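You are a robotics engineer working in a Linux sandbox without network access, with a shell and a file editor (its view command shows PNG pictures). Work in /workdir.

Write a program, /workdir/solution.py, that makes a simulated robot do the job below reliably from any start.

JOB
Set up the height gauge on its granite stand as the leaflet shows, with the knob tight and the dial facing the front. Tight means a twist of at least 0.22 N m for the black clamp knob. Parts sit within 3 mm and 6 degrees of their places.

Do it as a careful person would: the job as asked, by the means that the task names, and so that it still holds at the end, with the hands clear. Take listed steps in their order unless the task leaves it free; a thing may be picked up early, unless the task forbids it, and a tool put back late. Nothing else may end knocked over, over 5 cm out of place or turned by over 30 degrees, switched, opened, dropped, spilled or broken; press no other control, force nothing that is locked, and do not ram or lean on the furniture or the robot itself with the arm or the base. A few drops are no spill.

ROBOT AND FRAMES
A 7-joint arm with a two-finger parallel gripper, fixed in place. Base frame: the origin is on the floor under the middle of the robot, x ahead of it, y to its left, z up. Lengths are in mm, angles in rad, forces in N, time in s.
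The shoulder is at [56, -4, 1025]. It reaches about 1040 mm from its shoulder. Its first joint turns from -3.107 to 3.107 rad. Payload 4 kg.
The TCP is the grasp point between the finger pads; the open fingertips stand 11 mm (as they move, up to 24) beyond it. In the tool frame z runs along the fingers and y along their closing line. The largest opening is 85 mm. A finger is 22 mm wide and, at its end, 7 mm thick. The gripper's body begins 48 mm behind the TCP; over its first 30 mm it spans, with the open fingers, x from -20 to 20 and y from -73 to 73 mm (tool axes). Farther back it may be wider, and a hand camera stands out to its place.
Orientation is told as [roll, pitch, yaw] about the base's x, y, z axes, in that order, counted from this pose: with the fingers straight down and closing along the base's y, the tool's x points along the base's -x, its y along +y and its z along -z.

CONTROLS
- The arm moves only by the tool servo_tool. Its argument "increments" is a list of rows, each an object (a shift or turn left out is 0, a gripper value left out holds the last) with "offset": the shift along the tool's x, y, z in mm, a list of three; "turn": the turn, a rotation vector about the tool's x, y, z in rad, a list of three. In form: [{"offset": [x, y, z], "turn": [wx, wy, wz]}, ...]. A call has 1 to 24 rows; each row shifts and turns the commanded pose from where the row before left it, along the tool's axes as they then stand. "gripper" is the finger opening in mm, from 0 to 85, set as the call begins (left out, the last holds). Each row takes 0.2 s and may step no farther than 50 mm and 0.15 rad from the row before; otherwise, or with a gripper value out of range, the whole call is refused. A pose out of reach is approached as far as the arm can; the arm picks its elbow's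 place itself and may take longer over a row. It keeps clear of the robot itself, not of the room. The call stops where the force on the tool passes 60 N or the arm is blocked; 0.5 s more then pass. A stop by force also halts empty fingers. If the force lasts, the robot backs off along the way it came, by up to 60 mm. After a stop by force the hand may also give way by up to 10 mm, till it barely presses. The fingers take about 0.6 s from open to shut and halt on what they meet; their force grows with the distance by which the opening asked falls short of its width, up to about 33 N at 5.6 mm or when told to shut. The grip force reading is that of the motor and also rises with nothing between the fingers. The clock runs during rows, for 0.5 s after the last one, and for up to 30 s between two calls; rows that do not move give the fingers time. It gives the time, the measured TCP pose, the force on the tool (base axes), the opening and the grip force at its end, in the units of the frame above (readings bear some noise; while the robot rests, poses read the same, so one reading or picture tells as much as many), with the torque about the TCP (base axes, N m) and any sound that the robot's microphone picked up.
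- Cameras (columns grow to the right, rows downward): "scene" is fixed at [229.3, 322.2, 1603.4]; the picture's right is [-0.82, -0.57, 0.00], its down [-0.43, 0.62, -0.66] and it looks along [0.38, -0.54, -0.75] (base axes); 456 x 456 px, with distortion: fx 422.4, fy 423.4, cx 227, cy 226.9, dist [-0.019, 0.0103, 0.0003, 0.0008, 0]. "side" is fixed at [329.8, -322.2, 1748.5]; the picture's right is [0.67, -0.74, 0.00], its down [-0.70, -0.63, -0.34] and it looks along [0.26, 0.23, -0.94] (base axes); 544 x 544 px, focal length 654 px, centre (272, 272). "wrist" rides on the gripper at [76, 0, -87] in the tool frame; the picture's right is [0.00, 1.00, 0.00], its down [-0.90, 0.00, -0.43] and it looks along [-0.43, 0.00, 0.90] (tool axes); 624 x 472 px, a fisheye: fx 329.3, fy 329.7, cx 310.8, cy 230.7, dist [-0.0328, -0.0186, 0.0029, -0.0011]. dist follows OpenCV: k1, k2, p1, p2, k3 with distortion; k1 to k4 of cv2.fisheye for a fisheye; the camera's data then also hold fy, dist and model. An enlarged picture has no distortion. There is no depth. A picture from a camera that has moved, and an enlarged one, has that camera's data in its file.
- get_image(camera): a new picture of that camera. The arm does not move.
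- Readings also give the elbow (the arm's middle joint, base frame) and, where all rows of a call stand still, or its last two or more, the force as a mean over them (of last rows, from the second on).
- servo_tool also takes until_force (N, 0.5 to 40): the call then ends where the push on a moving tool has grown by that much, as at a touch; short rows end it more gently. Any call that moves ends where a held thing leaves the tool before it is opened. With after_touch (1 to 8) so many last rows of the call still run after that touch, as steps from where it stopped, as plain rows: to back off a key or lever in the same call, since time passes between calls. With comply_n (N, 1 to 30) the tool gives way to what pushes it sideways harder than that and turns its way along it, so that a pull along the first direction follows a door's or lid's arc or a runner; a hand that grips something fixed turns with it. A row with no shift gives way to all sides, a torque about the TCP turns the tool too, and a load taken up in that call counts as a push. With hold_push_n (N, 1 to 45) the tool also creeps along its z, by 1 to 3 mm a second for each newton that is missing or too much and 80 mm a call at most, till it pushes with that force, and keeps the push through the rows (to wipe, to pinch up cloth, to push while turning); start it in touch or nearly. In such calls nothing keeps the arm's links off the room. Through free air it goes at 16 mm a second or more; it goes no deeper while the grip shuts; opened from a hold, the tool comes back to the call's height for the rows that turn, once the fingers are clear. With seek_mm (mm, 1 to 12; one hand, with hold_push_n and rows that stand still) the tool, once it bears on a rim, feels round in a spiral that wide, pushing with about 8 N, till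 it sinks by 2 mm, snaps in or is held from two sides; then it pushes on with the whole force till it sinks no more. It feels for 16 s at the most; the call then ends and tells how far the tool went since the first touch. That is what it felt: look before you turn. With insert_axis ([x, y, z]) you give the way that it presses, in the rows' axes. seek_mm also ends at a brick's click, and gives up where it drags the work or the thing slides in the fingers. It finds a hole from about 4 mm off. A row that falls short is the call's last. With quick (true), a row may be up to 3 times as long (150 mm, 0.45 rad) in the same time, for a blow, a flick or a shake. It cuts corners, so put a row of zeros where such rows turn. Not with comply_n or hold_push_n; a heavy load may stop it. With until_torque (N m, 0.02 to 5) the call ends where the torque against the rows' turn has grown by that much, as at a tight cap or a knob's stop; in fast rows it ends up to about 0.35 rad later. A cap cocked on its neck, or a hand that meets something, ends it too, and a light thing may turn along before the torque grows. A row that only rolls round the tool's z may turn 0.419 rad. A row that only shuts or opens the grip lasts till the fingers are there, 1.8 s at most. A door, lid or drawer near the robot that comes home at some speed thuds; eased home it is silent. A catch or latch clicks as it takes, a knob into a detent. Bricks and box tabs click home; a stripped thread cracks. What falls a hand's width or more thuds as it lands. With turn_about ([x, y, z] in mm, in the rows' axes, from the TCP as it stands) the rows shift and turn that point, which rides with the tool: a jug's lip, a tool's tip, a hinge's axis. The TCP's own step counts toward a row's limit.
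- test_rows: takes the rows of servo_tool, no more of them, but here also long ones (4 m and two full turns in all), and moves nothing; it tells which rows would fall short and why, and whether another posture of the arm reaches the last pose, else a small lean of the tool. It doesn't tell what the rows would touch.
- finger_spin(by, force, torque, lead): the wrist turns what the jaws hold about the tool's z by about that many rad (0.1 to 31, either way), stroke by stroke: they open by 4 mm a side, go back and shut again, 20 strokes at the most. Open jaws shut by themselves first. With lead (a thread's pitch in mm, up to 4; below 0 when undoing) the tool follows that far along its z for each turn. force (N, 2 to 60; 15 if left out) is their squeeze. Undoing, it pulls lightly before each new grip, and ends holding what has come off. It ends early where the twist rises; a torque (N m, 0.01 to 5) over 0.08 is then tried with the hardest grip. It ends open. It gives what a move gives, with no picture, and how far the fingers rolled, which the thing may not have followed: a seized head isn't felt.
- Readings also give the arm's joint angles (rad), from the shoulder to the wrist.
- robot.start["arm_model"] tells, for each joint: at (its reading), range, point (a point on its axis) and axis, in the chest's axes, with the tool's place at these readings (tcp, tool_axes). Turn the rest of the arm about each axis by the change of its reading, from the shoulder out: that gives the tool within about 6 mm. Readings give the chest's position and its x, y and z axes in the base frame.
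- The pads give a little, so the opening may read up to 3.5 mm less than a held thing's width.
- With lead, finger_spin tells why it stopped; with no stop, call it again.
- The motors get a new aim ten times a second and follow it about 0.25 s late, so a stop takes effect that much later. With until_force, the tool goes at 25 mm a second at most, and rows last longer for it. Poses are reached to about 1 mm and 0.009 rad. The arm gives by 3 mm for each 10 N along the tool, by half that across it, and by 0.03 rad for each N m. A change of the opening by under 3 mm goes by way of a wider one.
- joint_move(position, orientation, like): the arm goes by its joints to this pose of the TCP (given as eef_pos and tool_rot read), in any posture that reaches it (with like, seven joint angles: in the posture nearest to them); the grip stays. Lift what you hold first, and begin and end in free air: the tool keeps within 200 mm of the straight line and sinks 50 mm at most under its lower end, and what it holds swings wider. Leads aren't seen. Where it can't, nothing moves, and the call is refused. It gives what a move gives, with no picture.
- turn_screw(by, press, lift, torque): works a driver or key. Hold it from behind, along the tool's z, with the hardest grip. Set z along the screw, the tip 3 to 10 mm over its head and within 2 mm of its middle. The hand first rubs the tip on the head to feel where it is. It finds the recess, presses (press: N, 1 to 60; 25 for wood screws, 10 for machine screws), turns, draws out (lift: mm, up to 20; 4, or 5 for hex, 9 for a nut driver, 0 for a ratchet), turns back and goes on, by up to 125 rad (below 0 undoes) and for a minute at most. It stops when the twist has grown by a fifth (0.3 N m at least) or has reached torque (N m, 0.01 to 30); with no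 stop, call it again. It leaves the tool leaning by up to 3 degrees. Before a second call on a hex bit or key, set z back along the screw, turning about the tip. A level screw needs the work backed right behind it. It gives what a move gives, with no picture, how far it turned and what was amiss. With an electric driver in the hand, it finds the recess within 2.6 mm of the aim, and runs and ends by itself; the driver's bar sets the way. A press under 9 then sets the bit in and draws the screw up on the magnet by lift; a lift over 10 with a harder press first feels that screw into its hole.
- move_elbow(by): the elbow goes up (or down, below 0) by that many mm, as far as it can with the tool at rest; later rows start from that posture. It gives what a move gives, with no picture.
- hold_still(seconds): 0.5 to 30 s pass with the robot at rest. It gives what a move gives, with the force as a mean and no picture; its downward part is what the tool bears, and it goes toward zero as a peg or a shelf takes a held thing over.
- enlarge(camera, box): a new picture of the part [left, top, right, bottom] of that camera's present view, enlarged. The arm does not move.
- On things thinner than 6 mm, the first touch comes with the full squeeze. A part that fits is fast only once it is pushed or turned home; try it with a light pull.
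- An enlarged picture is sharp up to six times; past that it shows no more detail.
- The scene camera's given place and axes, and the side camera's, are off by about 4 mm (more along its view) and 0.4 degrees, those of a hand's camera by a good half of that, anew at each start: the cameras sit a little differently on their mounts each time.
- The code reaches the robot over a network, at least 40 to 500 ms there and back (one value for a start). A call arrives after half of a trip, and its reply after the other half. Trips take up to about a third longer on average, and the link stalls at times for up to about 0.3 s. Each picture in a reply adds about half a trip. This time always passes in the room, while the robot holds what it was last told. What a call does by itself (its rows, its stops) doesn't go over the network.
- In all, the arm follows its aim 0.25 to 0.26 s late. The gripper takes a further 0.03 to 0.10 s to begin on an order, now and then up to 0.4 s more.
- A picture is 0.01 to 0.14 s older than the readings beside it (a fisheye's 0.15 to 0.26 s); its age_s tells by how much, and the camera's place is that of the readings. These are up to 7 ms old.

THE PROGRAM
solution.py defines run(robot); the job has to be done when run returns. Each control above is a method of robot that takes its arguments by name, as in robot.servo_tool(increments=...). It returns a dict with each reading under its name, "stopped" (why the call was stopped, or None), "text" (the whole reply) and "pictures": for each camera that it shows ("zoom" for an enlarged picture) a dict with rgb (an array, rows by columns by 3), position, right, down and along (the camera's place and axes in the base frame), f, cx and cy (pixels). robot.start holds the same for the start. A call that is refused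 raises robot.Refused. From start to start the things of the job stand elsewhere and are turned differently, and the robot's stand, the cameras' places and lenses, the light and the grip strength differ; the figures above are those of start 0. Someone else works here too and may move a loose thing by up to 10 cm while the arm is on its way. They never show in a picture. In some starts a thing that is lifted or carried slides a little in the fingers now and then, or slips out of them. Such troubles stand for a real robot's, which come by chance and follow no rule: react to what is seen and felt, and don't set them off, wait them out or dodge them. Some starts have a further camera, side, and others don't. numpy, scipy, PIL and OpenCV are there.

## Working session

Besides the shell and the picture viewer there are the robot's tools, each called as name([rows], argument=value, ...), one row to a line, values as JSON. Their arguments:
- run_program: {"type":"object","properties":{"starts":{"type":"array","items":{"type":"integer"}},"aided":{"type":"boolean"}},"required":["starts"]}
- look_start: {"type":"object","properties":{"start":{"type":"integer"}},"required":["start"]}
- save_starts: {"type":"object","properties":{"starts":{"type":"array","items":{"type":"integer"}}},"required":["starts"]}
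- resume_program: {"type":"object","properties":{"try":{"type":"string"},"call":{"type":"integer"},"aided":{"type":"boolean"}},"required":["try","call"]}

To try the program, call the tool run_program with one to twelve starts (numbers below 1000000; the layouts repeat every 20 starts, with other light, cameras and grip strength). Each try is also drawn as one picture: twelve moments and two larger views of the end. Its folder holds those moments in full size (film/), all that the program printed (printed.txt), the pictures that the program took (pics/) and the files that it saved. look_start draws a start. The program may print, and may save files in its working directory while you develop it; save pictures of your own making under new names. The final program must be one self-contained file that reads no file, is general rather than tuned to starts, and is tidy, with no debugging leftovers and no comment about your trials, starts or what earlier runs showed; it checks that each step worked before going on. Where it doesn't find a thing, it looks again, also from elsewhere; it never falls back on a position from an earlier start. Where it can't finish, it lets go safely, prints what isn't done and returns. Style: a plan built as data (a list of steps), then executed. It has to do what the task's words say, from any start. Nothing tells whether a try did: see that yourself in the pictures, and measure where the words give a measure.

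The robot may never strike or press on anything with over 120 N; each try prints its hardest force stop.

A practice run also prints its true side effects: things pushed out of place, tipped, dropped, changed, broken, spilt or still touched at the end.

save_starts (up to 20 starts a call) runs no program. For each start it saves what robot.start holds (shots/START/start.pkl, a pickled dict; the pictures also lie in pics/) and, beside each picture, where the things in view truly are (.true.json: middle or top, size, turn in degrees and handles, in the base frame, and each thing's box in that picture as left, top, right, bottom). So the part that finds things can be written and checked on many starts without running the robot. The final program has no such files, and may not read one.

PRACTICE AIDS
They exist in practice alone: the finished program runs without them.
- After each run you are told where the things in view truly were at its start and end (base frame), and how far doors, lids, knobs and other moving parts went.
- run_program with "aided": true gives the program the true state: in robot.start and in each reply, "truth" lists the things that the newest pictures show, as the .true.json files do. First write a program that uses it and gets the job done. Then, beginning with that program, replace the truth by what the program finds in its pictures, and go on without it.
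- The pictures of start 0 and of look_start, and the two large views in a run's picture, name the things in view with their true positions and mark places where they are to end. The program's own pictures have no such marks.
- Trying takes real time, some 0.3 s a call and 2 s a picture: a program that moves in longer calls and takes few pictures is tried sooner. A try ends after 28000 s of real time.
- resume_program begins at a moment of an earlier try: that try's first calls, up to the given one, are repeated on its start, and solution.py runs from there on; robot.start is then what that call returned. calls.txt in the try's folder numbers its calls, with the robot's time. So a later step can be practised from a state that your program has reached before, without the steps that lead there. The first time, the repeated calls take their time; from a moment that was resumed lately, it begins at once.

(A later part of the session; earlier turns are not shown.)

```bash
cd /workdir && cat src/d_motion.py src/e_grips.py
```

```text
# ---------------------------------------------------------------- moving

FINGERS_DOWN = frame(axes=np.diag([-1.0, 1, -1]))

Hold = namedtuple("Hold", "cost width pose")  # pose: the hand in the frame of the part


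class Trouble(Exception):
    """Something did not go as planned."""


def hand_pose(coordinates):
    """The pose of the tool from its place (3 numbers), its lean (2) and its yaw."""
    return frame(coordinates[:3]) @ turn(np.r_[coordinates[3:5], 0]) @ turn(UP * coordinates[5]) @ FINGERS_DOWN


@functools.cache
def hand_skin(opening):
    """Points on the hand, in the tool's frame."""
    return np.vstack([solid.skin(6) for solid in finger_solids(opening)] + [s.skin(14) for s in WRIST_SOLIDS])


class Reach:
    """How the arm stands, elbow up, at a pose of the tool."""

    def __init__(self, start):
        points = np.array(start["arm_model"]["point"] + [start["arm_model"]["tcp"]])
        self.shoulder = np.r_[points[0, :2], points[1, 2]] + start["chest position"]
        self.upper, self.fore, self.wrist = np.linalg.norm(np.diff(points[1::2], axis=0), axis=1)
        self.longest = self.upper + self.fore

    def to_wrist(self, pose):
        return pose[:3, 3] - self.wrist * pose[:3, 2] - self.shoulder

    def azimuth(self, point):
        return np.arctan2(*(point - self.shoulder)[1::-1])

    def posture(self, pose):
        """The stretch from shoulder to wrist, and the three angles of the wrist."""
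        out = self.to_wrist(pose)
        stretch, side = np.linalg.norm(out), unit(np.cross(UP, out))
        cosine = np.clip((self.fore ** 2 + stretch ** 2 - self.upper ** 2) / (2 * self.fore * stretch), -1, 1)
        forearm = (cosine * out + np.sqrt(1 - cosine ** 2) * np.cross(side, out)) / stretch
        hinge = unit(np.cross(forearm, pose[:3, 2]))
        swivel, bend = np.arccos(np.clip([hinge @ side, forearm @ pose[:3, 2]], -1, 1))
        return stretch, swivel, bend, np.arctan2(hinge @ pose[:3, 0], -hinge @ pose[:3, 1])

    def strain(self, pose):
        """A cost: small where the arm is at ease, infinite where it can't go."""
        stretch, swivel, bend, roll = self.posture(pose)
        spare = self.longest - stretch
        if spare < 3 or stretch < 265 or swivel > 1.7 or not 0.12 < bend < 1.99 or abs(roll) > 2.85:
            return np.inf
        return (6 * ramp(spare, 25, 3) + 3 * ramp(bend, 0.3, 0.12) + 2 * ramp(swivel, 0.7, 1.7)
                + 0.15 * abs(roll) + 3 * ramp(abs(roll), 2.3, 2.85))

    def coordinates(self, pose):
        """The numbers for hand_pose, with the yaw counted so that the wrist never winds past its stop."""
        lean = swing(-UP, pose[:3, 2])
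        level = turn(-lean) @ pose @ FINGERS_DOWN
        rough = self.azimuth(self.shoulder + self.to_wrist(pose)) + PI + self.posture(pose)[3]
        return np.r_[pose[:3, 3], lean[:2], rough + wrap(np.arctan2(level[1, 0], level[0, 0]) - rough)]

    def within(self, pose, spare):
        """The pose, drawn level toward the shoulder or pushed off it as far as the arm needs."""
        out = self.to_wrist(pose)
        level = np.hypot(*out[:2])
        least, most = np.sqrt(np.maximum(np.array([270, self.longest - spare]) ** 2 - out[2] ** 2, 1))
        return frame(out * [1, 1, 0] * (np.clip(level, least, most) / level - 1)) @ pose


class Bench:
    """What is known of the bench: its height, the things on it and the leaflets behind them."""

    def __init__(self, height):
        self.height, self.poses, self.last_seen, self.boards = height, {}, {}, []
        self.grid, self.mat = None, False

    def lose(self, thing):
        self.last_seen[thing] = thing.centre(self.poses.pop(thing))

    def remoteness(self, thing, pose):
        """From 0 to 1: how far a pose is from where the thing was seen last."""
        centre = thing.centre(pose)
        return ramp(np.linalg.norm((centre - self.last_seen.get(thing, centre))[:2]), 60, 400)

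    def add_mat(self, overview):
        self.grid, self.mat = overview.grid, self.mat | overview.mat

    def add_board(self, a, b):
        """A leaflet rises from its lower edge a to b, leaning away from the robot."""
        axes = np.c_[np.cross(unit(b - a), UP), unit(b - a), UP]
        sheet = box((0, 60), (-15, np.linalg.norm(b - a) + 15), (0, 305))
        self.boards.append(sheet.moved(frame(a, axes) @ turn(Y * 0.42)))

    def solids(self, *but):
        return [solid for thing, pose in self.poses.items() if thing not in but for solid in thing.at(pose)]

    def room(self, points, *but):
        """The least distance, up to 40 mm, from some points to the bench and all that is on it."""
        return min(points[:, 2].min() - self.height, self.gap(points, *but))

    def gap(self, points, *but):
        """The least distance, up to 40 mm, from some points to what is on the bench."""
        least, middle = 40, (points.min(0) + points.max(0))[None] / 2
        radius = np.linalg.norm(np.ptp(points, axis=0)) / 2
        for solid in self.solids(*but) + self.boards:
            if solid.distance(middle)[0] < radius + least:
                near = points[((points - solid.pose[:3, 3]) ** 2).sum(1) < (np.linalg.norm(solid.half) + 40) ** 2]
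                least = min(least, solid.distance(near).min(initial=40))
        return least

    def tops(self, *but):
        """Points spread over the level tops that a part could come to rest on."""
        points = []
        for solid in self.solids(*but):
            if solid.pose[2, 2] > 0.98 and solid.half[0] > 15:
                xs, ys = (np.linspace(-half, half, 2 * int(half / 26) + 3)[1::2] for half in solid.half[:2])
                points += [place(solid.pose, np.array([x, y, solid.half[2]])) for x in xs for y in ys]
        return points

    def floors(self, eye, point, *but):
        """The heights of the bench and of the tops that a line of sight passes closely."""
        heights = [self.height]
        for top in self.tops(*but):
            is_passed = np.linalg.norm(np.cross(top + UP * 10 - eye, unit(point - eye))) < 45
            if is_passed and top[2] < eye[2] - 100 and min(abs(top[2] - other) for other in heights) > 8:
                heights.append(top[2])
        return heights

    def free_spots(self, reach, count, *but):
        """Places on bare mat, with room around them and within easy reach."""
        mat = cv2.morphologyEx(np.uint8(self.mat), cv2.MORPH_CLOSE, np.ones((2, 2)))
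        bare = cv2.distanceTransform(mat, cv2.DIST_L2, 5)[::4, ::4].ravel() * Overview.PITCH
        points = self.grid[::4, ::4].reshape(-1, 3) * [1, 1, 0] + UP * self.height
        room = np.min([solid.distance(points) for solid in self.solids(*but) + self.boards], 0)
        middle = np.mean([pose[:3, 3] for pose in self.poses.values()], 0)
        score = (np.minimum(room, 130) + 3 * np.minimum(np.minimum(bare, room), 60)
                 - 0.5 * np.abs(np.linalg.norm((points - reach.shoulder)[:, :2], axis=1) - 510)
                 - 0.4 * np.linalg.norm((points - middle)[:, :2], axis=1))
        spots = []
        for _ in range(count):
            spots.append(points[score.argmax()])
            score[np.linalg.norm(points - spots[-1], axis=1) < 110] = -np.inf
        return spots

    def way_out(self, thing, pose):
        """How far a thing has to rise from a pose to be clear of everything."""
        lift = 8
        while lift < 170 and self.room(place(raised(pose, lift), thing.skin), thing) < 6:
            lift += 2
        return lift


class Hand:
    """The arm and its gripper.  aim is the pose that the motors are told, pose the one measured."""

    def __init__(self, robot, bench):
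        self.robot, self.bench, self.reach = robot, bench, Reach(robot.start)
        self.load, self.load_pose, self.load_width = None, None, 0
        self.note(robot.start)
        self.aim = self.pose

    def note(self, reply):
        axes = Rotation.from_euler("xyz", reply["tool_rot"]).as_matrix()
        self.pose = frame(reply["eef_pos"], axes) @ FINGERS_DOWN
        self.opening, self.force = reply["gripper_width"], np.array(reply["contact_force"])
        self.reply, self.at_rest = reply, False
        if self.load and self.opening < 4:
            lost, self.load, self.aim = self.load, None, self.pose
            self.bench.last_seen[lost] = lost.centre(self.pose @ self.load_pose)
            raise Trouble(f"the {lost.name} slipped out of the fingers")

    def take(self, part, hold):
        self.load, self.load_pose, self.load_width = part, inverse(hold.pose), hold.width

    def hold(self):
        """The present hold; a round part's frame is spun till the fingers close along its y."""
        pose = inverse(self.load_pose)
        spin = np.arctan2(pose[0, 1], pose[1, 1]) if self.load.is_round else 0
        return Hold(0, self.load_width, turn(UP * spin) @ pose)

    def bite(self):
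        """How far up from the fingertips the pads bear on the load."""
        x, depth = np.mgrid[-11:12, :38].reshape(2, -1)
        pad = np.c_[x, np.full(len(x), self.load_width / 2), fingertip(self.opening) - depth]
        gaps = np.min([solid.distance(pad) for solid in self.load.at(self.load_pose)], 0)
        return depth[gaps < gaps.min() + 0.2].max()

    def rest(self):
        if not self.at_rest:
            self.note(self.robot.hold_still(seconds=0.5))
            self.at_rest = True

    def step_through(self, poses, **options):
        """One call that leads through some poses; tells whether it ran to its end."""
        steps = [inverse(a) @ b for a, b in zip([self.aim] + poses, poses)]
        rows = [{"offset": step[:3, 3].tolist(), "turn": rotation_vector(step).tolist()} for step in steps]
        self.note(self.robot.servo_tool(increments=rows, **options))
        self.aim = self.pose if self.reply["stopped"] else poses[-1]
        return not self.reply["stopped"]

    def insist(self, poses):
        if not self.step_through(poses):
            raise Trouble(f"a move was stopped: {self.reply['stopped']}")

    def set_opening(self, opening):
        self.step_through([self.aim] * 3, gripper=float(min(opening, 85)))

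    def line_to(self, start, goal, spare=3):
        """Poses at small steps from start to goal."""
        a, b = self.reach.coordinates(start), self.reach.coordinates(goal)
        count = int(max(np.linalg.norm((b - a)[:3]) / 16, np.linalg.norm((b - a)[3:]) / 0.06)) + 1
        return [self.reach.within(hand_pose(a + (b - a) * t), spare) for t in np.linspace(0, 1, count + 1)[1:]]

    def follow(self, path):
        """Goes along a line of poses, easing in and out."""
        pace = 1.2 if self.load else 0.7  # rows for each step
        for piece in np.array_split(np.arange(len(path)), int(pace * len(path) / 22) + 1):
            known = np.array([self.reach.coordinates(pose) for pose in [self.aim] + [path[i] for i in piece]])
            known[:, 5] = np.unwrap(known[:, 5])
            times = np.linspace(0, 1, min(int(pace * len(piece)) + 4, 25))[1:]
            marks = (3 - 2 * times) * times ** 2 * len(piece)
            eased = np.array([np.interp(marks, np.arange(len(known)), column) for column in known.T]).T
            self.insist([hand_pose(row) for row in eased])

    def room(self, pose, *but):
        """How far the hand and its load would be from everything else."""
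        points = hand_skin(round(self.opening))
        if self.load:
            points = np.vstack([points, place(self.load_pose, self.load.skin)])
        return self.bench.room(place(pose, points), *but)

    def route(self, goal):
        """Lines of poses that lead to the goal: straight, or up, across and down."""
        ends = self.aim, goal
        lowest = min(end[2, 3] for end in ends)
        tight = min(min(self.room(end) for end in ends) - 1.5, 8)
        spare = min(12, *(self.reach.longest - self.reach.posture(end)[0] for end in ends))
        best = np.inf, None, -np.inf
        heights = np.arange(lowest, max(lowest + 100, self.bench.height + 400), 35)
        for height, rise in itertools.product(heights, (raised, backed)):
            tops = [self.reach.within(rise(end, height - end[2, 3]), spare) if height > end[2, 3] + 5 else end
                    for end in ends]
            if rise is backed and max(end[2, 2] for end in ends) < -0.97:
                continue
            corners = [ends[0], *tops, goal]
            legs = [self.line_to(a, b, spare) for a, b in zip(corners, corners[1:]) if a is not b]
            rooms = np.array([self.room(pose) for leg in legs for pose in leg])
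            crowding = (ramp(rooms, 30, 0) ** 3).sum()
            cost = crowding + 0.015 * len(rooms) + 100 * max(0, tight - rooms.min())
            if cost < best[0]:
                best = cost, legs, rooms.min()
            if cost > best[0] + 0.3 and best[2] > tight or crowding == 0:
                break
        if best[2] < min(tight, 1):
            raise Trouble("there is no free way")
        return best[1]

    def travel(self, goal):
        self.aim = self.pose
        for leg in self.route(goal):
            self.follow(leg)
        if apart(self.pose, goal)[0] > 12:
            raise Trouble("the arm fell short")

    def settle(self, goal, point=UP * 0, tolerance=0.6):
        """Corrects the aim till a point that rides with the tool is where the goal has it."""
        for _ in range(6):
            error = place(goal, point) - place(self.pose, point)
            angle = rotation_vector(goal @ inverse(self.pose))
            askew = np.linalg.norm(angle) > 0.011
            if np.linalg.norm(error * [1, 1, 0.5]) < tolerance and not askew:
                return
            if np.linalg.norm(error) > 15 or np.linalg.norm(angle) > 0.14:
                raise Trouble("the hand is far off its aim")
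            gain = 1 - 0.7 / max(np.linalg.norm(error), 1.4)
            self.insist([frame(error * gain) @ turn(angle * 0.7 * askew, place(self.aim, point)) @ self.aim])

    def slide(self, vector, force, step=4):
        """Shifts the hand in short steps; tells whether it got there before meeting the force."""
        count = int(np.clip(np.ceil(np.linalg.norm(vector) / step), 1, 24))
        aim, start, way = self.aim, self.pose[:3, 3], unit(vector)
        if self.step_through([frame(vector * (i + 1) / count) @ aim for i in range(count)], until_force=force):
            return True
        self.aim = frame(way * (way @ (self.pose[:3, 3] - start))) @ aim
        return False

    def feel(self, width, push):
        """Presses down and feels round for a hole."""
        down = -UP @ self.pose[:3, :3]
        self.step_through([self.aim] * 2, hold_push_n=push, seek_mm=width, insert_axis=down.tolist())
        self.aim = self.pose

    def spin(self, angle, torque, lead):
        """Turns what is between the fingers, stroke by stroke, and lets go; tells why it stopped early."""
        self.load = None
        self.note(self.robot.finger_spin(by=angle, force=25, torque=torque, lead=lead))
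        self.aim = self.pose
        return self.reply["stopped"]

    def rise(self, height):
        if self.pose[2, 3] < height:
            self.travel(self.reach.within(raised(self.pose, height - self.pose[2, 3]), 20))

    def is_twisted(self):
        """Whether the arm has left the posture that Reach describes."""
        joints = self.reply["joint angles"]
        return joints[5] < 0 or abs(joints[4]) > 2 or abs(joints[6]) > 2.95 or abs(joints[2]) > 1.2

    def straighten(self, goal):
        """Rises clear and takes the posture with the elbow up at the goal."""
        self.rise(goal[2, 3])
        angles = Rotation.from_matrix((goal @ FINGERS_DOWN)[:3, :3]).as_euler("xyz")
        self.note(self.robot.joint_move(position=goal[:3, 3].tolist(), orientation=angles.tolist(),
                                        like=[0, 0.2, 0, 1.4, 0, 1.5, 0]))
        self.aim = self.pose


class Camera:
    """Takes the pictures of the hand camera."""

    def __init__(self, robot, hand):
        self.robot, self.hand, self.lens = robot, hand, Lens()
        self.sample = robot.start["pictures"]["wrist"]
        self.seat = inverse(hand.pose) @ View(self.sample, self.lens, []).given

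    def view(self, picture, past_load=True):
        hand = self.hand
        solids = finger_solids(hand.opening) + (hand.load.at(hand.load_pose) if hand.load and past_load else [])
        return View(picture, self.lens, [solid.moved(hand.pose) for solid in solids])

    def hand_at(self, view):
        """The hand's pose as the picture tells it, which is finer than its reading."""
        return view.given @ inverse(self.seat)

    def whole(self):
        self.hand.rest()
        return self.view(self.robot.get_image(camera="wrist")["pictures"]["wrist"])

    def close_up(self, points, margin, past_load=True):
        """An enlarged picture of those of some points that are ahead, and a margin in mm around them."""
        self.hand.rest()
        points = place(inverse(self.hand.pose @ self.seat), points)
        ahead = unit(points)[:, 2]
        points = points[ahead > min(0.82, ahead.max() - 0.2)]
        size = np.array(self.sample["rgb"].shape[1::-1])
        pixels = np.clip(project(self.sample, points), 0, size)
        border = margin * self.sample["f"] / np.linalg.norm(points.mean(0))
        side = int(np.clip(np.ptp(pixels, axis=0).max() + 2 * border, 100, 400))
        corner = np.clip((pixels.min(0) + pixels.max(0) - side) / 2, 0, size - side).astype(int)
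        reply = self.robot.enlarge(camera="wrist", box=[*corner.tolist(), *(corner + side).tolist()])
        return self.view(reply["pictures"]["zoom"], past_load)

    def lookout(self, point, height):
        """A pose of the hand at a height, with the camera looking down on the bench around a point."""
        reach = self.hand.reach
        azimuth = reach.azimuth(point)
        side = np.array([np.sin(azimuth), -np.cos(azimuth)])
        pose = hand_pose(np.r_[point[:2], height, side * 0.44, azimuth + PI])
        return reach.within(frame((pose - pose @ self.seat)[:3, 3] * [1, 1, 0]) @ pose, 30)

    def viewpoint(self, thing, pose, distance, roll=0.0, lean=0.1, not_from=()):
        """A pose of the hand that shows the thing well, near to a wished roll and outward lean,
        and not from some directions."""
        reach, centre = self.hand.reach, thing.centre(pose)
        azimuth = reach.azimuth(centre)
        side = np.array([np.sin(azimuth), -np.cos(azimuth)])
        target = place(self.seat, np.array([0, -0.1, 1]) * distance)
        points, others = place(pose, thing.skin[::7]), self.hand.bench.solids(thing)
        options = []
        for yaw, tip, extra in itertools.product(np.linspace(-2, 2, 11), np.linspace(-0.15, 0.6, 6), (1, 1.3)):
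            option = hand_pose(np.r_[centre, side * tip, azimuth + PI + yaw]) @ frame(-target * extra)
            eye = (option @ self.seat)[:3, 3]
            cost = reach.strain(option) + abs(yaw - roll) + 3 * abs(tip - lean) + 3 * extra
            cost += sum(15 * ramp(np.linalg.norm(unit(eye - centre) - way), 0.5, 0.1) for way in not_from)
            options.append((cost + 10 * (1 - in_sight(points, eye, others).mean()), option))
        for cost, option in sorted(options, key=lambda entry: entry[0]):
            if cost < np.inf and self.hand.room(option) > 25:
                return option
        raise Trouble(f"the {thing.name} can't be looked at")


# ---------------------------------------------------------------- choosing grips

FINGER_ROOM, APPROACH = 18, 55
ANYHOW, ASLANT, ON_AXIS = (1.25, 0.35, 60), (1.25, 0.85, 60), (0.06, 0.06, 2)  # limits of a Station

Move = namedtuple("Move", "cost hold start end")
NO_MOVE = Move(np.inf, None, None, None)


@functools.cache
def holds_of(part):
    """All the ways to have the part between the fingers."""
    holds = []
    for rank, (grip, width, bites) in enumerate(part.grips):
        palm = hand_skin(min(width + FINGER_ROOM, 85))
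        palm = palm[palm[:, 2] < -44]
        for lean, (depth, aside) in itertools.product(np.arange(48) * PI / 24, bites):
            pose = grip @ turn(Y * lean) @ FINGERS_DOWN @ shift(aside, 0, depth - fingertip(width))
            skin = place(inverse(pose), part.skin)
            if (min(solid.distance(place(pose, palm)).min() for solid in part.solids) > 3
                    and min(solid.distance(skin).min() for solid in finger_solids(width + 1)) > 0):
                holds.append(Hold(0.4 * rank + 0.25 * (bites[0][0] - depth + abs(aside)), width, pose))
    return holds


class Station:
    """A pose at which a part may be taken or left, and what each hold costs there.

    limits bound the tilt of the fingers, the tilt of their closing line, and how
    far the pads are beside the part's middle.  A station in the part's seat has a
    heading, counted from the right one.  afterwards is where the part ends if left here.
    """

    def __init__(self, hand, part, pose, limits=ANYHOW, heading=None):
        self.hand, self.part, self.pose, self.limits, self.heading = hand, part, pose, limits, heading
        self.lift, self.efforts, self.afterwards = hand.bench.way_out(part, pose), {}, self
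        count = 1 if not part.is_round else 24 if abs(pose[2, 2]) > 0.97 else 2
        self.spun = np.array([pose @ turn(UP * 2 * PI * k / count) for k in range(count)])
        self.least = np.array([self.grips(hold)[0].min(initial=np.inf) for hold in holds_of(part)])

    def grips(self, hold):
        """The poses of the hand that a hold allows here, each with a cost that leaves out reach and room."""
        grips = self.spun @ hold.pose
        leans, slants = np.arccos(np.clip(-grips[:, 2, 2], -1, 1)), np.abs(grips[:, 2, 1])
        pads = grips[:, :3, 3] + grips[:, :3, 2] * (fingertip(hold.width) - 8)
        levers = np.linalg.norm((pads - self.part.centre(self.pose))[:, :2], axis=1)
        allowed = (np.c_[leans, slants, levers] < self.limits).all(1)
        return (hold.cost / 2 + 2 * leans + 5 * leans ** 3 + 10 * slants + levers / 15)[allowed], grips[allowed]

    def rate(self, hold, margin=0.0):
        """The whole cost of a hold here, and the hand in the part's frame."""
        reach, best = self.hand.reach, (np.inf, None)
        options = [(cost + max(reach.strain(grip), reach.strain(raised(grip, self.lift))), grip)
                   for cost, grip in zip(*self.grips(hold))]
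        for cost, grip in sorted(options, key=lambda option: option[0]):
            if cost < best[0] and (total := cost + self.crowding(grip, hold.width, margin)) < best[0]:
                best = total, inverse(self.pose) @ grip
        return best

    def effort(self, index):
        if index not in self.efforts:
            self.efforts[index] = self.rate(holds_of(self.part)[index], margin=1.2)
        return self.efforts[index]

    def crowding(self, grip, width, margin):
        """A cost for the hand's nearness to other things as it comes, grips and lifts; infinite within the margin."""
        bench, away = self.hand.bench, self.hand.reach.within(backed(grip, APPROACH), 3)
        points = np.vstack([hand_skin(min(width + FINGER_ROOM, 85)), hand_skin(width)])
        tips, gap = points[:, 2] > -12, 40
        if place(grip, points)[:, 2].min() < bench.height + margin:
            return np.inf
        for pose in (grip, backed(grip, APPROACH / 2), away, raised(grip, self.lift)):
            gap = min(gap, bench.gap(place(pose, points[~tips]), self.part))
            if min(gap - 1, bench.gap(place(pose, points[tips]), self.part)) < margin:
                return np.inf
        return 4 * ramp(gap, 20, 2)


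def link(start, end):
    """The easiest move of a part from one station to another in one grip."""
    best, bounds = NO_MOVE, start.least + end.least
    for index in np.argsort(bounds):
        if bounds[index] >= best.cost:
            break
        pick_cost, pick = start.effort(index)
        if pick_cost + end.least[index] < best.cost and (cost := pick_cost + end.effort(index)[0]) < best.cost:
            best = Move(cost, holds_of(start.part)[index]._replace(pose=pick), start, end)
    return best


def first_move(starts, goal, make_stations):
    """The first move on the shortest way from one of the starts to the goal, by way of other stations if need be."""
    def onward(origins):
        moves = [(link(origin, station), cost) for origin in origins for cost, station in reached]
        return min((move._replace(cost=move.cost + cost) for move, cost in moves), key=lambda move: move.cost)

    reached, others = [(0, goal)], None
    while reached:
        move = onward(starts)
        if move.hold:
            return move
        others = make_stations() if others is None else others
        costs = [(onward([station.afterwards]).cost, station) for station in others]
        reached = [(cost, station) for cost, station in costs if cost < np.inf]
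        others = [station for cost, station in costs if cost == np.inf]
    raise Trouble(f"no grip brings the {goal.part.name} to its place")
```

```bash
cd /workdir && cat src/f_job.py
```

```text
# ---------------------------------------------------------------- finding things

BENCH_HEIGHT = 740  # a first guess; it is measured at the stand
LOOKOUTS = [hand_pose(np.array([x, y, z, 0, -lean, PI + yaw])) for x, y, z, lean, yaw in (
    (440, 0, 1090, 0.44, 0), (440, -220, 1090, 0.44, 0), (440, 220, 1090, 0.44, 0),
    (620, -200, 1070, 0.44, -0.3), (620, 150, 1070, 0.44, 0.3), (360, -120, 1070, 0.1, 0), (360, 180, 1070, 0.1, 0))]
STAND_VIEWS = [(380, 0, 0.45), (280, 1.6, 0.3), (240, 0, 0), (240, 0, 0.6), (280, -1.6, 0.3)]  # distance, roll, lean
GOOD_SHARE = 0.55  # of a thing's edges that a picture has to show

# A part's pose on the stand; how far over it the part stops when it is put in; and how far
# over that stop the part passes into its hole.
Seat = namedtuple("Seat", "pose rest entries")
SEATS = {ANVIL: Seat(SOCKET @ shift(z=28), 0, [10]), SLEEVE: Seat(COLUMN @ shift(z=38), 0, [131]),
         ARM: Seat(COLUMN @ shift(z=146), 0, [23]), KNOB: Seat(COLUMN @ shift(z=170), 7.7, [4.3]),
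         DIAL: Seat(SOCKET @ shift(z=202), 0, [40, 26])}


class Finder:
    """Keeps the poses of the things up to date.  fitted has those of the parts on the stand, in its frame."""

    def __init__(self, hand, camera):
        self.hand, self.camera, self.bench = hand, camera, hand.bench
        self.poses, self.fitted, self.view = self.bench.poses, {}, None

    def seat_of(self, part):
        return self.poses[STAND] @ SEATS[part].pose

    def rest_of(self, part, heading=0.0):
        """Where a part stops when it is put into its seat."""
        pose = raised(self.seat_of(part), SEATS[part].rest) @ turn(UP * heading)
        if part is DIAL:
            pose[:2, 3] = (self.poses[ARM] @ DIAL_HOLE)[:2, 3]
        return pose

    def shape(self, thing):
        return STAND.carrying(self.fitted.items()) if thing is STAND else thing

    def landmarks(self, thing):
        """The shape to measure.  Once they hide its socket and column, anvil and knob mark the stand."""
        if thing is STAND and KNOB in self.fitted:
            return STAND.carrying((part, SEATS[part].pose) for part in (ANVIL, KNOB))
        return thing

    def record(self, thing, pose):
        self.poses[thing] = pose
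        if thing is STAND:
            self.poses.update({part: pose @ seat for part, seat in self.fitted.items()})
        elif thing in self.fitted:
            self.fitted[thing] = inverse(self.poses[STAND]) @ pose

    def lose(self, thing):
        for lost in [thing, *self.fitted] if thing is STAND else [thing]:
            self.bench.lose(lost)

    def overview(self, lookout):
        self.hand.travel(lookout)
        overview = Overview(self.camera.whole(), self.bench.height)
        self.bench.add_mat(overview)
        return overview

    def guesses(self, thing, overview, least, tops=()):
        """Poses, on the bench or on some tops, at which the colours of an overview fit the thing; the best first."""
        spots = [(spot, self.bench.height) for spot in overview.spots(thing, self.bench.solids(thing))]
        if thing is DIAL and HOLDER in self.poses:
            spots.append((place(self.poses[HOLDER], UP * 65), self.bench.height))
        spots += [(top + UP * 10, top[2]) for top in tops]
        ranked = [entry for spot, floor in spots
                  for entry in match_colours(self.shape(thing), overview.view, spot, floor, coarse=2)[:1]]
        ranked.sort(key=lambda entry: 0.3 * self.bench.remoteness(thing, entry[1]) - entry[0])
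        return [pose for colour_fit, pose, _ in ranked
                if colour_fit > least and overview.view.shows(place(pose, thing.skin)).mean() > 0.6]

    def identify(self, thing, guess, views, floors):
        fit = recognise(views, self.shape(thing), thing.centre(guess), floors, self.bench.solids(thing))
        if fit.share > (0.45 if thing is HOLDER else GOOD_SHARE):
            self.record(thing, fit.pose)
            return True
        return False

    def spot(self, thing, overview):
        """Tries the likeliest places of an overview for the thing, each in a close-up."""
        return any(self.identify(thing, guess, [self.camera.close_up(place(guess, thing.skin), 35)],
                                 [self.bench.height]) for guess in self.guesses(thing, overview, 0.62)[:2])

    def examine(self, part, guess):
        """Looks from two sides, and from a safe height, for a part that may lie anyhow near a guess."""
        views = []
        self.poses[part] = guess
        try:
            for _ in range(2):
                ways = [unit(view.eye - part.centre(guess)) for view in views] + [UP]
                self.hand.travel(self.camera.viewpoint(part, guess, 340, not_from=ways))
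                views.append(self.camera.close_up(place(guess, part.skin), 35))
        finally:
            del self.poses[part]
        return self.identify(part, guess, views, self.bench.floors(views[0].eye, part.centre(guess)))

    def measure(self, thing, play=None):
        """Fits a thing anew from where the hand is; tells whether it is still there."""
        pose, others = self.poses[thing], self.bench.solids(thing)
        self.view = self.camera.close_up(place(pose, thing.skin), 12)
        fit = refit([self.view], self.landmarks(thing), pose, others, play or (ON_FLOOR if thing is STAND else LOOSE))
        flat = thing.alike(thing.laid(fit.pose, self.bench.height), fit.pose)
        if thing is not STAND and apart(flat, fit.pose)[0] < 8:
            flat = polish([self.view], thing, flat, frame(thing.centre(flat)), ON_FLOOR, others)
            fit = flat if flat.share > 0.9 * fit.share else fit
        if fit.share > GOOD_SHARE:
            self.record(thing, thing.alike(fit.pose, pose))
        return fit.share > GOOD_SHARE

    def confirm(self, thing):
        """Goes near and measures the thing."""
        self.hand.travel(self.camera.viewpoint(thing, self.poses[thing], 150 + 1.6 * thing.radius, not_from=[UP]))
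        return self.measure(thing)

    def find(self, thing):
        """Makes sure of a thing's pose; searches for it where it is gone."""
        if thing in self.poses:
            pose = self.poses[thing]
            if pose[2, 2] > 0.99 and self.confirm(thing):
                return
            self.lose(thing)
            if thing is not STAND and self.examine(thing, pose):
                return
        self.search(thing)

    def search(self, thing):
        """Looks where the thing was seen last, then from one lookout after another."""
        lookouts, tried, last = LOOKOUTS, [], self.bench.last_seen.get(thing)
        self.hand.rise(LOOKOUTS[-1][2, 3])
        if last is not None:
            if thing is not STAND and self.has_dropped_in(thing, last):
                return
            lookouts = [self.camera.lookout(last, LOOKOUTS[0][2, 3])] + lookouts
        for lookout in lookouts:
            overview = self.overview(lookout)
            if thing is STAND:
                if self.spot(STAND, overview):
                    return
                continue
            if thing is DIAL:
                self.spot(HOLDER, overview)
            untried = (guess for guess in self.guesses(thing, overview, 0.55, self.bench.tops())
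                       if all(np.linalg.norm(thing.centre(guess) - other) > 20 for other in tried))
            for guess in itertools.islice(untried, 2):
                if self.examine(thing, guess):
                    return
                tried.append(thing.centre(guess))
        raise Trouble(f"the {thing.name} is not found")

    def has_dropped_in(self, part, last):
        """Whether a part that was last seen near its seat sits there."""
        pose = self.rest_of(part)
        if np.linalg.norm((part.centre(pose) - last)[:2]) < 120:
            self.poses[part] = pose
            if self.confirm(part):
                return True
            del self.poses[part]
        return False

    def survey(self):
        """Looks the whole bench over."""
        missing = [STAND, HOLDER, TILE, ARM, SLEEVE, ANVIL, KNOB, DIAL]
        for count, lookout in enumerate(LOOKOUTS):
            if count >= 3 and set(missing) <= {HOLDER, TILE}:
                return
            overview = self.overview(lookout)
            for ends in overview.boards * (count < 3):
                self.bench.add_board(*ends)
            missing = [thing for thing in missing if not self.spot(thing, overview)]

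    def calibrate(self):
        """Finds how the camera sits on the hand from several views of the stand."""
        lens, views, poses = self.camera.lens, [], []
        if STAND not in self.poses:
            self.search(STAND)
        for distance, roll, lean in STAND_VIEWS:
            self.hand.travel(self.camera.viewpoint(STAND, self.poses[STAND], distance, roll, lean))
            if not self.measure(STAND, (20, 20, 10, 0.02, 0.02, 0.5)):
                self.lose(STAND)
                raise Trouble("the stand is not where it was")
            views.append(self.view)
            poses.append(inverse(self.view.pose) @ self.poses[STAND])

        def misfit(x):
            stand = frame(x[6:9]) @ turn(UP * x[9])
            errors = [inverse(stand) @ view.given @ twist(x[:6]) @ pose for view, pose in zip(views, poses)]
            return np.r_[x[:3] / 20, x[3:6] * 10, np.ravel([[e[:3, 3], rotation_vector(e) * 50] for e in errors])]

        stand = self.poses[STAND]
        x = least_squares(misfit, np.r_[np.zeros(6), stand[:3, 3], np.arctan2(stand[1, 0], stand[0, 0])]).x
        lens.mount, stand, others = twist(x[:6]), frame(x[6:9]) @ turn(UP * x[9]), self.bench.solids(STAND)
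        stand = fit_edges(views, STAND, stand, stand, (20, 20, 5, 0.001, 0.001, 0.5), others,
                          (1.5, 1, 1, 0.7, 0.6, 0.6), mount_play=[2] * 3 + [0.005] * 3)
        if min(edge_quality([view], STAND, stand, others)[0] for view in views) < GOOD_SHARE:
            lens.mount = HERE
            raise Trouble("the views of the stand disagree")
        self.poses[STAND], self.bench.height = stand, stand[2, 3]

    def measure_load(self):
        """Fits the held part, which may have slid or tipped between the pads."""
        hand, part = self.hand, self.hand.load
        points = place(hand.pose @ hand.load_pose, part.skin)
        views = [self.camera.close_up(np.vstack([points, points + 20 * hand.pose[:3, 2]]), 12, past_load=False)]
        tool = self.camera.hand_at(views[0])
        pose, axes = tool @ hand.load_pose, tool @ shift(z=fingertip(hand.opening) - 10)
        slid = [rough for tip in (0.05, 0.4) for rough in
                explore(views, part, frame(13 * tool[:3, 2]) @ pose, axes, (12, 0, 23, 0, tip, 0), 1.2)]
        poses = [explore(views, part, rough, axes, (3, 0, 3, 0, 0.1, 0), 0.6, count=1)[0] for rough in [pose] + slid]
        kept = polish(views, part, pose, axes, UNMOVED)
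        fit = best_of(polish(views, part, near, axes, IN_HAND) for near in [pose] + poses)
        fit = fit if fit.merit > 1.05 * kept.merit else kept
        if fit.share > 0.5:
            hand.load_pose = inverse(tool) @ fit.pose


# ---------------------------------------------------------------- the job

HOME = hand_pose(np.array([440, 0, 1120, 0, 0, PI]))
CLEAR_HEIGHT, HOVER = 1000, 30
PITCH, CATCH, TIGHT = 1.25, 6, 0.32  # the knob's thread, the turn that starts it, and its twist in N m
HEADINGS = np.arange(12) * PI / 6
ATTEMPTS, MOVES = 10, 6


class Job:
    def __init__(self, robot):
        self.mishaps = Trouble, robot.Refused, ValueError, LookupError, ArithmeticError, cv2.error
        self.bench = Bench(BENCH_HEIGHT)
        self.hand = Hand(robot, self.bench)
        self.finder = Finder(self.hand, Camera(robot, self.hand))
        self.poses = self.bench.poses

    # ---- where the parts go

    def is_seated(self, part, headroom=0):
        error = inverse(self.finder.seat_of(part)) @ self.poses[part]
        offset = error[:3, 3] - UP * np.clip(error[2, 3], 0, headroom)
        tilt = np.linalg.norm(swing(UP, error[:3, 2]))
        yaw = 0 if part.is_round else abs(np.arctan2(error[1, 0], error[0, 0]))
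        return np.linalg.norm(offset) < (2 if part is DIAL else 2.5) and tilt < 0.075 and yaw < 0.06

    def seat_station(self, part, heading=0.0):
        limits = ON_AXIS if part is KNOB else ANYHOW
        return Station(self.hand, part, self.finder.rest_of(part, heading), limits, heading)

    def spare_stations(self, part):
        """Places where a part can be left, to be taken in another grip."""
        stations, rests = [], {ARM: ARM.rests[:1], DIAL: DIAL.rests[1:3]}.get(part, part.rests)
        for spot in self.bench.free_spots(self.hand.reach, 2, part):
            for rest, count in rests:
                for heading in HEADINGS[:count]:
                    pose = frame(spot) @ turn(UP * heading) @ frame(-part.centre(rest) * [1, 1, 0]) @ rest
                    stations.append(Station(self.hand, part, pose))
                    if part is ARM:  # set down on an edge, it tips flat
                        stations.append(Station(self.hand, ARM, ARM.on(pose @ turn(Y * -0.75), spot[2]), ASLANT))
                        stations[-1].afterwards = stations[-2]
        return stations

    def plan_move(self, part):
        def other_stations():
            headings = HEADINGS[1:] if part is DIAL else []
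            return self.spare_stations(part) + [self.seat_station(part, heading) for heading in headings]

        starts = [Station(self.hand, part, part.tidied(self.poses[part]) @ twin) for twin in part.twins]
        return first_move(starts, self.seat_station(part), other_stations)

    # ---- handling the parts

    def grip(self, part, hold, play=LOOSE):
        hand, reach = self.hand, self.hand.reach
        hand.set_opening(hold.width + FINGER_ROOM)
        hand.travel(reach.within(backed(self.poses[part] @ hold.pose, APPROACH), 5))
        if not self.finder.measure(part, play):
            raise Trouble(f"the {part.name} is not where it was")
        grip = self.poses[part] @ hold.pose
        near = reach.within(backed(grip, APPROACH - 15), 5)
        hand.follow(hand.line_to(hand.aim, near))
        hand.settle(near, tolerance=1.5)
        if not hand.slide(grip[:3, 3] - near[:3, 3], 6):
            raise Trouble(f"the fingers met something on the way to the {part.name}")
        hand.settle(grip, tolerance=0.8)
        hand.set_opening(0)
        if not -4.5 < hand.opening - hold.width < 2:
            raise Trouble(f"the fingers missed the {part.name}")

    def pick(self, part, move):
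        self.poses[part] = move.start.pose
        self.grip(part, move.hold)
        self.bench.lose(part)
        self.hand.take(part, move.hold)
        safe_bite = min(self.hand.bite() - 3, 7)
        self.lift()
        self.finder.measure_load()
        if self.hand.bite() < safe_bite:
            self.let_go()
            raise Trouble(f"the {part.name} slid to the fingertips")

    def lift(self):
        """Draws the held part up till it is free, or lets go where it sticks."""
        hand, part = self.hand, self.hand.load
        if not hand.slide(UP * self.bench.way_out(part, hand.pose @ hand.load_pose), 15):
            self.release()
            raise Trouble(f"the {part.name} sticks")

    def hover(self, station):
        """Carries the held part to above a station, if its grip allows; gives the hand's pose there."""
        hand = self.hand
        _, put = station.rate(hand.hold())
        if put is None:
            return None
        hand.load_pose = inverse(put)
        hand.travel(hand.reach.within(raised(station.pose @ put, station.lift + HOVER), 8))
        self.finder.measure_load()
        return station.pose @ put

    def insert(self, part, heading):
        """Brings the held part into its seat; tells whether it went in."""
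        finder, is_confirmed = self.finder, False
        for _ in range(5):
            station = self.seat_station(part, heading)
            planned = self.hover(station)
            if planned is None:
                break
            if not (finder.measure(STAND) or is_confirmed):
                finder.find(STAND)
                is_confirmed = True
                continue
            if part is DIAL:
                finder.measure(ARM, ON_FLOOR)
            seat = finder.rest_of(part, heading)
            distance, angle = apart(planned, seat @ inverse(self.hand.load_pose))
            if distance < 5 and angle < 0.07 and len(station.grips(self.hand.hold())[0]):
                if self.lower(part, seat, station.lift):
                    return True
                self.lift()
                is_confirmed = False
        return False

    def lower(self, part, seat, lift):
        """Lowers the held part till it bears on its seat, feeling for the hole where it meets the rim."""
        hand = self.hand
        goal, tip = seat @ inverse(hand.load_pose), place(hand.load_pose, UP * part.skin[:, 2].min())
        stops = [hand.reach.within(raised(goal, lift + HOVER), 8)]
        stops += [raised(goal, entry + 2.5) for entry in SEATS[part].entries]
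        hand.settle(stops[0], tip, 1.5)
        for last, stop in zip(stops, stops[1:]):
            if not hand.slide(stop[:3, 3] - last[:3, 3], 6):
                return False
            hand.settle(stop, tip)
        home = goal[2, 3] + min(SEATS[part].entries[-1] - 1.8, 4.5)
        for _ in range(3):
            if hand.slide(UP * -8, 10, step=1) and hand.slide(UP * (min(goal[2, 3] - hand.pose[2, 3], 0) - 10), 8):
                return False
            if hand.pose[2, 3] > home:
                hand.feel(4, 10)
            if hand.pose[2, 3] < home:
                return hand.pose[2, 3] > goal[2, 3] - 6
        return False

    def put_down(self, wished=None):
        """Sets the held part on the mat: at a wished station, or else at the easiest one."""
        hand, part = self.hand, self.hand.load
        if not (wished and wished.rate(hand.hold())[0] < np.inf):
            wished = min(self.spare_stations(part), key=lambda station: station.rate(hand.hold())[0])
        if self.hover(wished) is not None:
            hand.follow(hand.line_to(hand.aim, raised(wished.pose @ inverse(hand.load_pose), wished.lift + 5)))
        self.let_go()

    def let_go(self):
        """Lowers the held part till it touches, and opens the fingers."""
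        hand, part = self.hand, self.hand.load
        height = place(hand.pose @ hand.load_pose, part.skin)[:, 2].min() - self.bench.height
        hand.slide(UP * -(height + 8), 3, step=1.5)
        self.release()

    def release(self):
        hand = self.hand
        if hand.load:
            self.poses[hand.load], hand.load = hand.pose @ hand.load_pose, None
        hand.set_opening(hand.opening + FINGER_ROOM)
        hand.follow(hand.line_to(hand.aim, backed(hand.aim, APPROACH)))

    def spin_knob(self, angle):
        """Turns the knob on its thread; tells whether that made it tight."""
        height = self.hand.pose[2, 3]
        stop = self.hand.spin(angle, TIGHT, PITCH)
        self.poses[KNOB] = raised(self.poses[KNOB], self.hand.pose[2, 3] - height)
        return "twist" in (stop or "")

    # ---- the steps of the plan

    def start(self):
        self.hand.straighten(HOME)
        self.hand.set_opening(85)
        self.finder.survey()

    def measure_stand(self):
        self.finder.calibrate()

    def find_missing(self):
        for part in SEATS:
            if part not in self.poses:
                self.finder.search(part)

    def fit(self, part):
        """Moves a part, in as many grips as it takes, till it is seen in its seat."""
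        finder = self.finder
        for _ in range(MOVES):
            if STAND not in self.poses:
                finder.search(STAND)
            finder.find(part)
            if self.is_seated(part, SEATS[part].rest):
                if part is not KNOB:
                    finder.fitted[part] = SEATS[part].pose
                return
            move = self.plan_move(part)
            self.pick(part, move)
            if move.end.heading is None:
                self.put_down(move.end)
            elif self.insert(part, move.end.heading):
                self.leave_in_seat(part, move.end.heading)
            else:
                self.put_down()
        raise Trouble(f"the {part.name} does not come to sit right")

    def leave_in_seat(self, part, heading):
        """Lets go of a part in its seat; the knob is first started on its thread."""
        finder = self.finder
        if part is KNOB:
            self.poses[KNOB] = finder.rest_of(KNOB)
            self.spin_knob(CATCH)
        if part is DIAL:
            self.centre_dial()
        self.release()
        if not finder.measure(STAND):
            self.bench.lose(part)
            finder.find(STAND)
        self.poses[part] = finder.rest_of(part, heading)

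    def centre_dial(self):
        """The arm has play on the column: the held dial gauge swings it to right over the anvil."""
        hand, across = self.hand, self.poses[STAND][:3, 0]
        collar = place(hand.load_pose, UP * -31.5)
        error = (self.finder.seat_of(DIAL)[:3, 3] - place(hand.pose, collar)) @ across
        hand.settle(frame(across * error) @ hand.pose, collar, 0.7)
        self.finder.record(ARM, self.finder.seat_of(ARM))

    def tighten(self):
        """Starts the knob on its thread, takes it anew on the axis, and turns it till the twist rises."""
        self.fit(KNOB)
        self.poses[KNOB] = frame(self.poses[KNOB][:3, 3])
        station = Station(self.hand, KNOB, self.poses[KNOB], ON_AXIS)
        self.grip(KNOB, first_move([station], station, list).hold, ON_FLOOR)
        lowest = self.finder.seat_of(KNOB)[2, 3] - 2.5
        tight = any(self.spin_knob(31) for _ in range(8) if self.poses[KNOB][2, 3] > lowest)
        self.release()
        self.finder.find(KNOB)
        if not (tight and self.is_seated(KNOB)):
            raise Trouble("the knob does not draw tight")
        self.finder.fitted[KNOB] = SEATS[KNOB].pose
        self.finder.find(STAND)
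        self.finder.measure(ARM, ON_FLOOR)

    def withdraw(self):
        self.hand.travel(HOME)

    # ---- carrying out the plan

    def recover(self):
        """After trouble: sets down what is held, and gets the hand clear."""
        hand = self.hand
        stages = [(lambda: hand.load, self.lift), (lambda: hand.load, self.put_down), (lambda: hand.load, self.let_go),
                  (lambda: hand.room(hand.pose) < 20 or hand.opening < 15, self.release),
                  (lambda: True, lambda: hand.rise(CLEAR_HEIGHT)), (hand.is_twisted, lambda: hand.straighten(HOME))]
        for is_needed, stage in stages:
            hand.aim = hand.pose
            with contextlib.suppress(*self.mishaps):
                if is_needed():
                    stage()

    def attempt(self, name, action, arguments):
        for _ in range(ATTEMPTS):
            try:
                action(self, *arguments)
                return True
            except self.mishaps as mishap:
                print(f"{name}: {mishap}")
                self.recover()
        return False


PLAN = [
    ("look the bench over", Job.start, ()),
    ("measure the stand", Job.measure_stand, ()),
    ("find all the parts", Job.find_missing, ()),
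    ("put the anvil into the socket", Job.fit, (ANVIL,)),
    ("put the sleeve over the column", Job.fit, (SLEEVE,)),
    ("put the arm onto the column", Job.fit, (ARM,)),
    ("screw the knob on tight", Job.tighten, ()),
    ("put the dial gauge into the arm, facing the front", Job.fit, (DIAL,)),
    ("take the hand away", Job.withdraw, ()),
]


def run(robot):
    job = Job(robot)
    for index, step in enumerate(PLAN):
        if not job.attempt(*step):
            print("Not done: " + "; ".join(name for name, _, _ in PLAN[index:]))
            return
    print("The height gauge is set up.")
```

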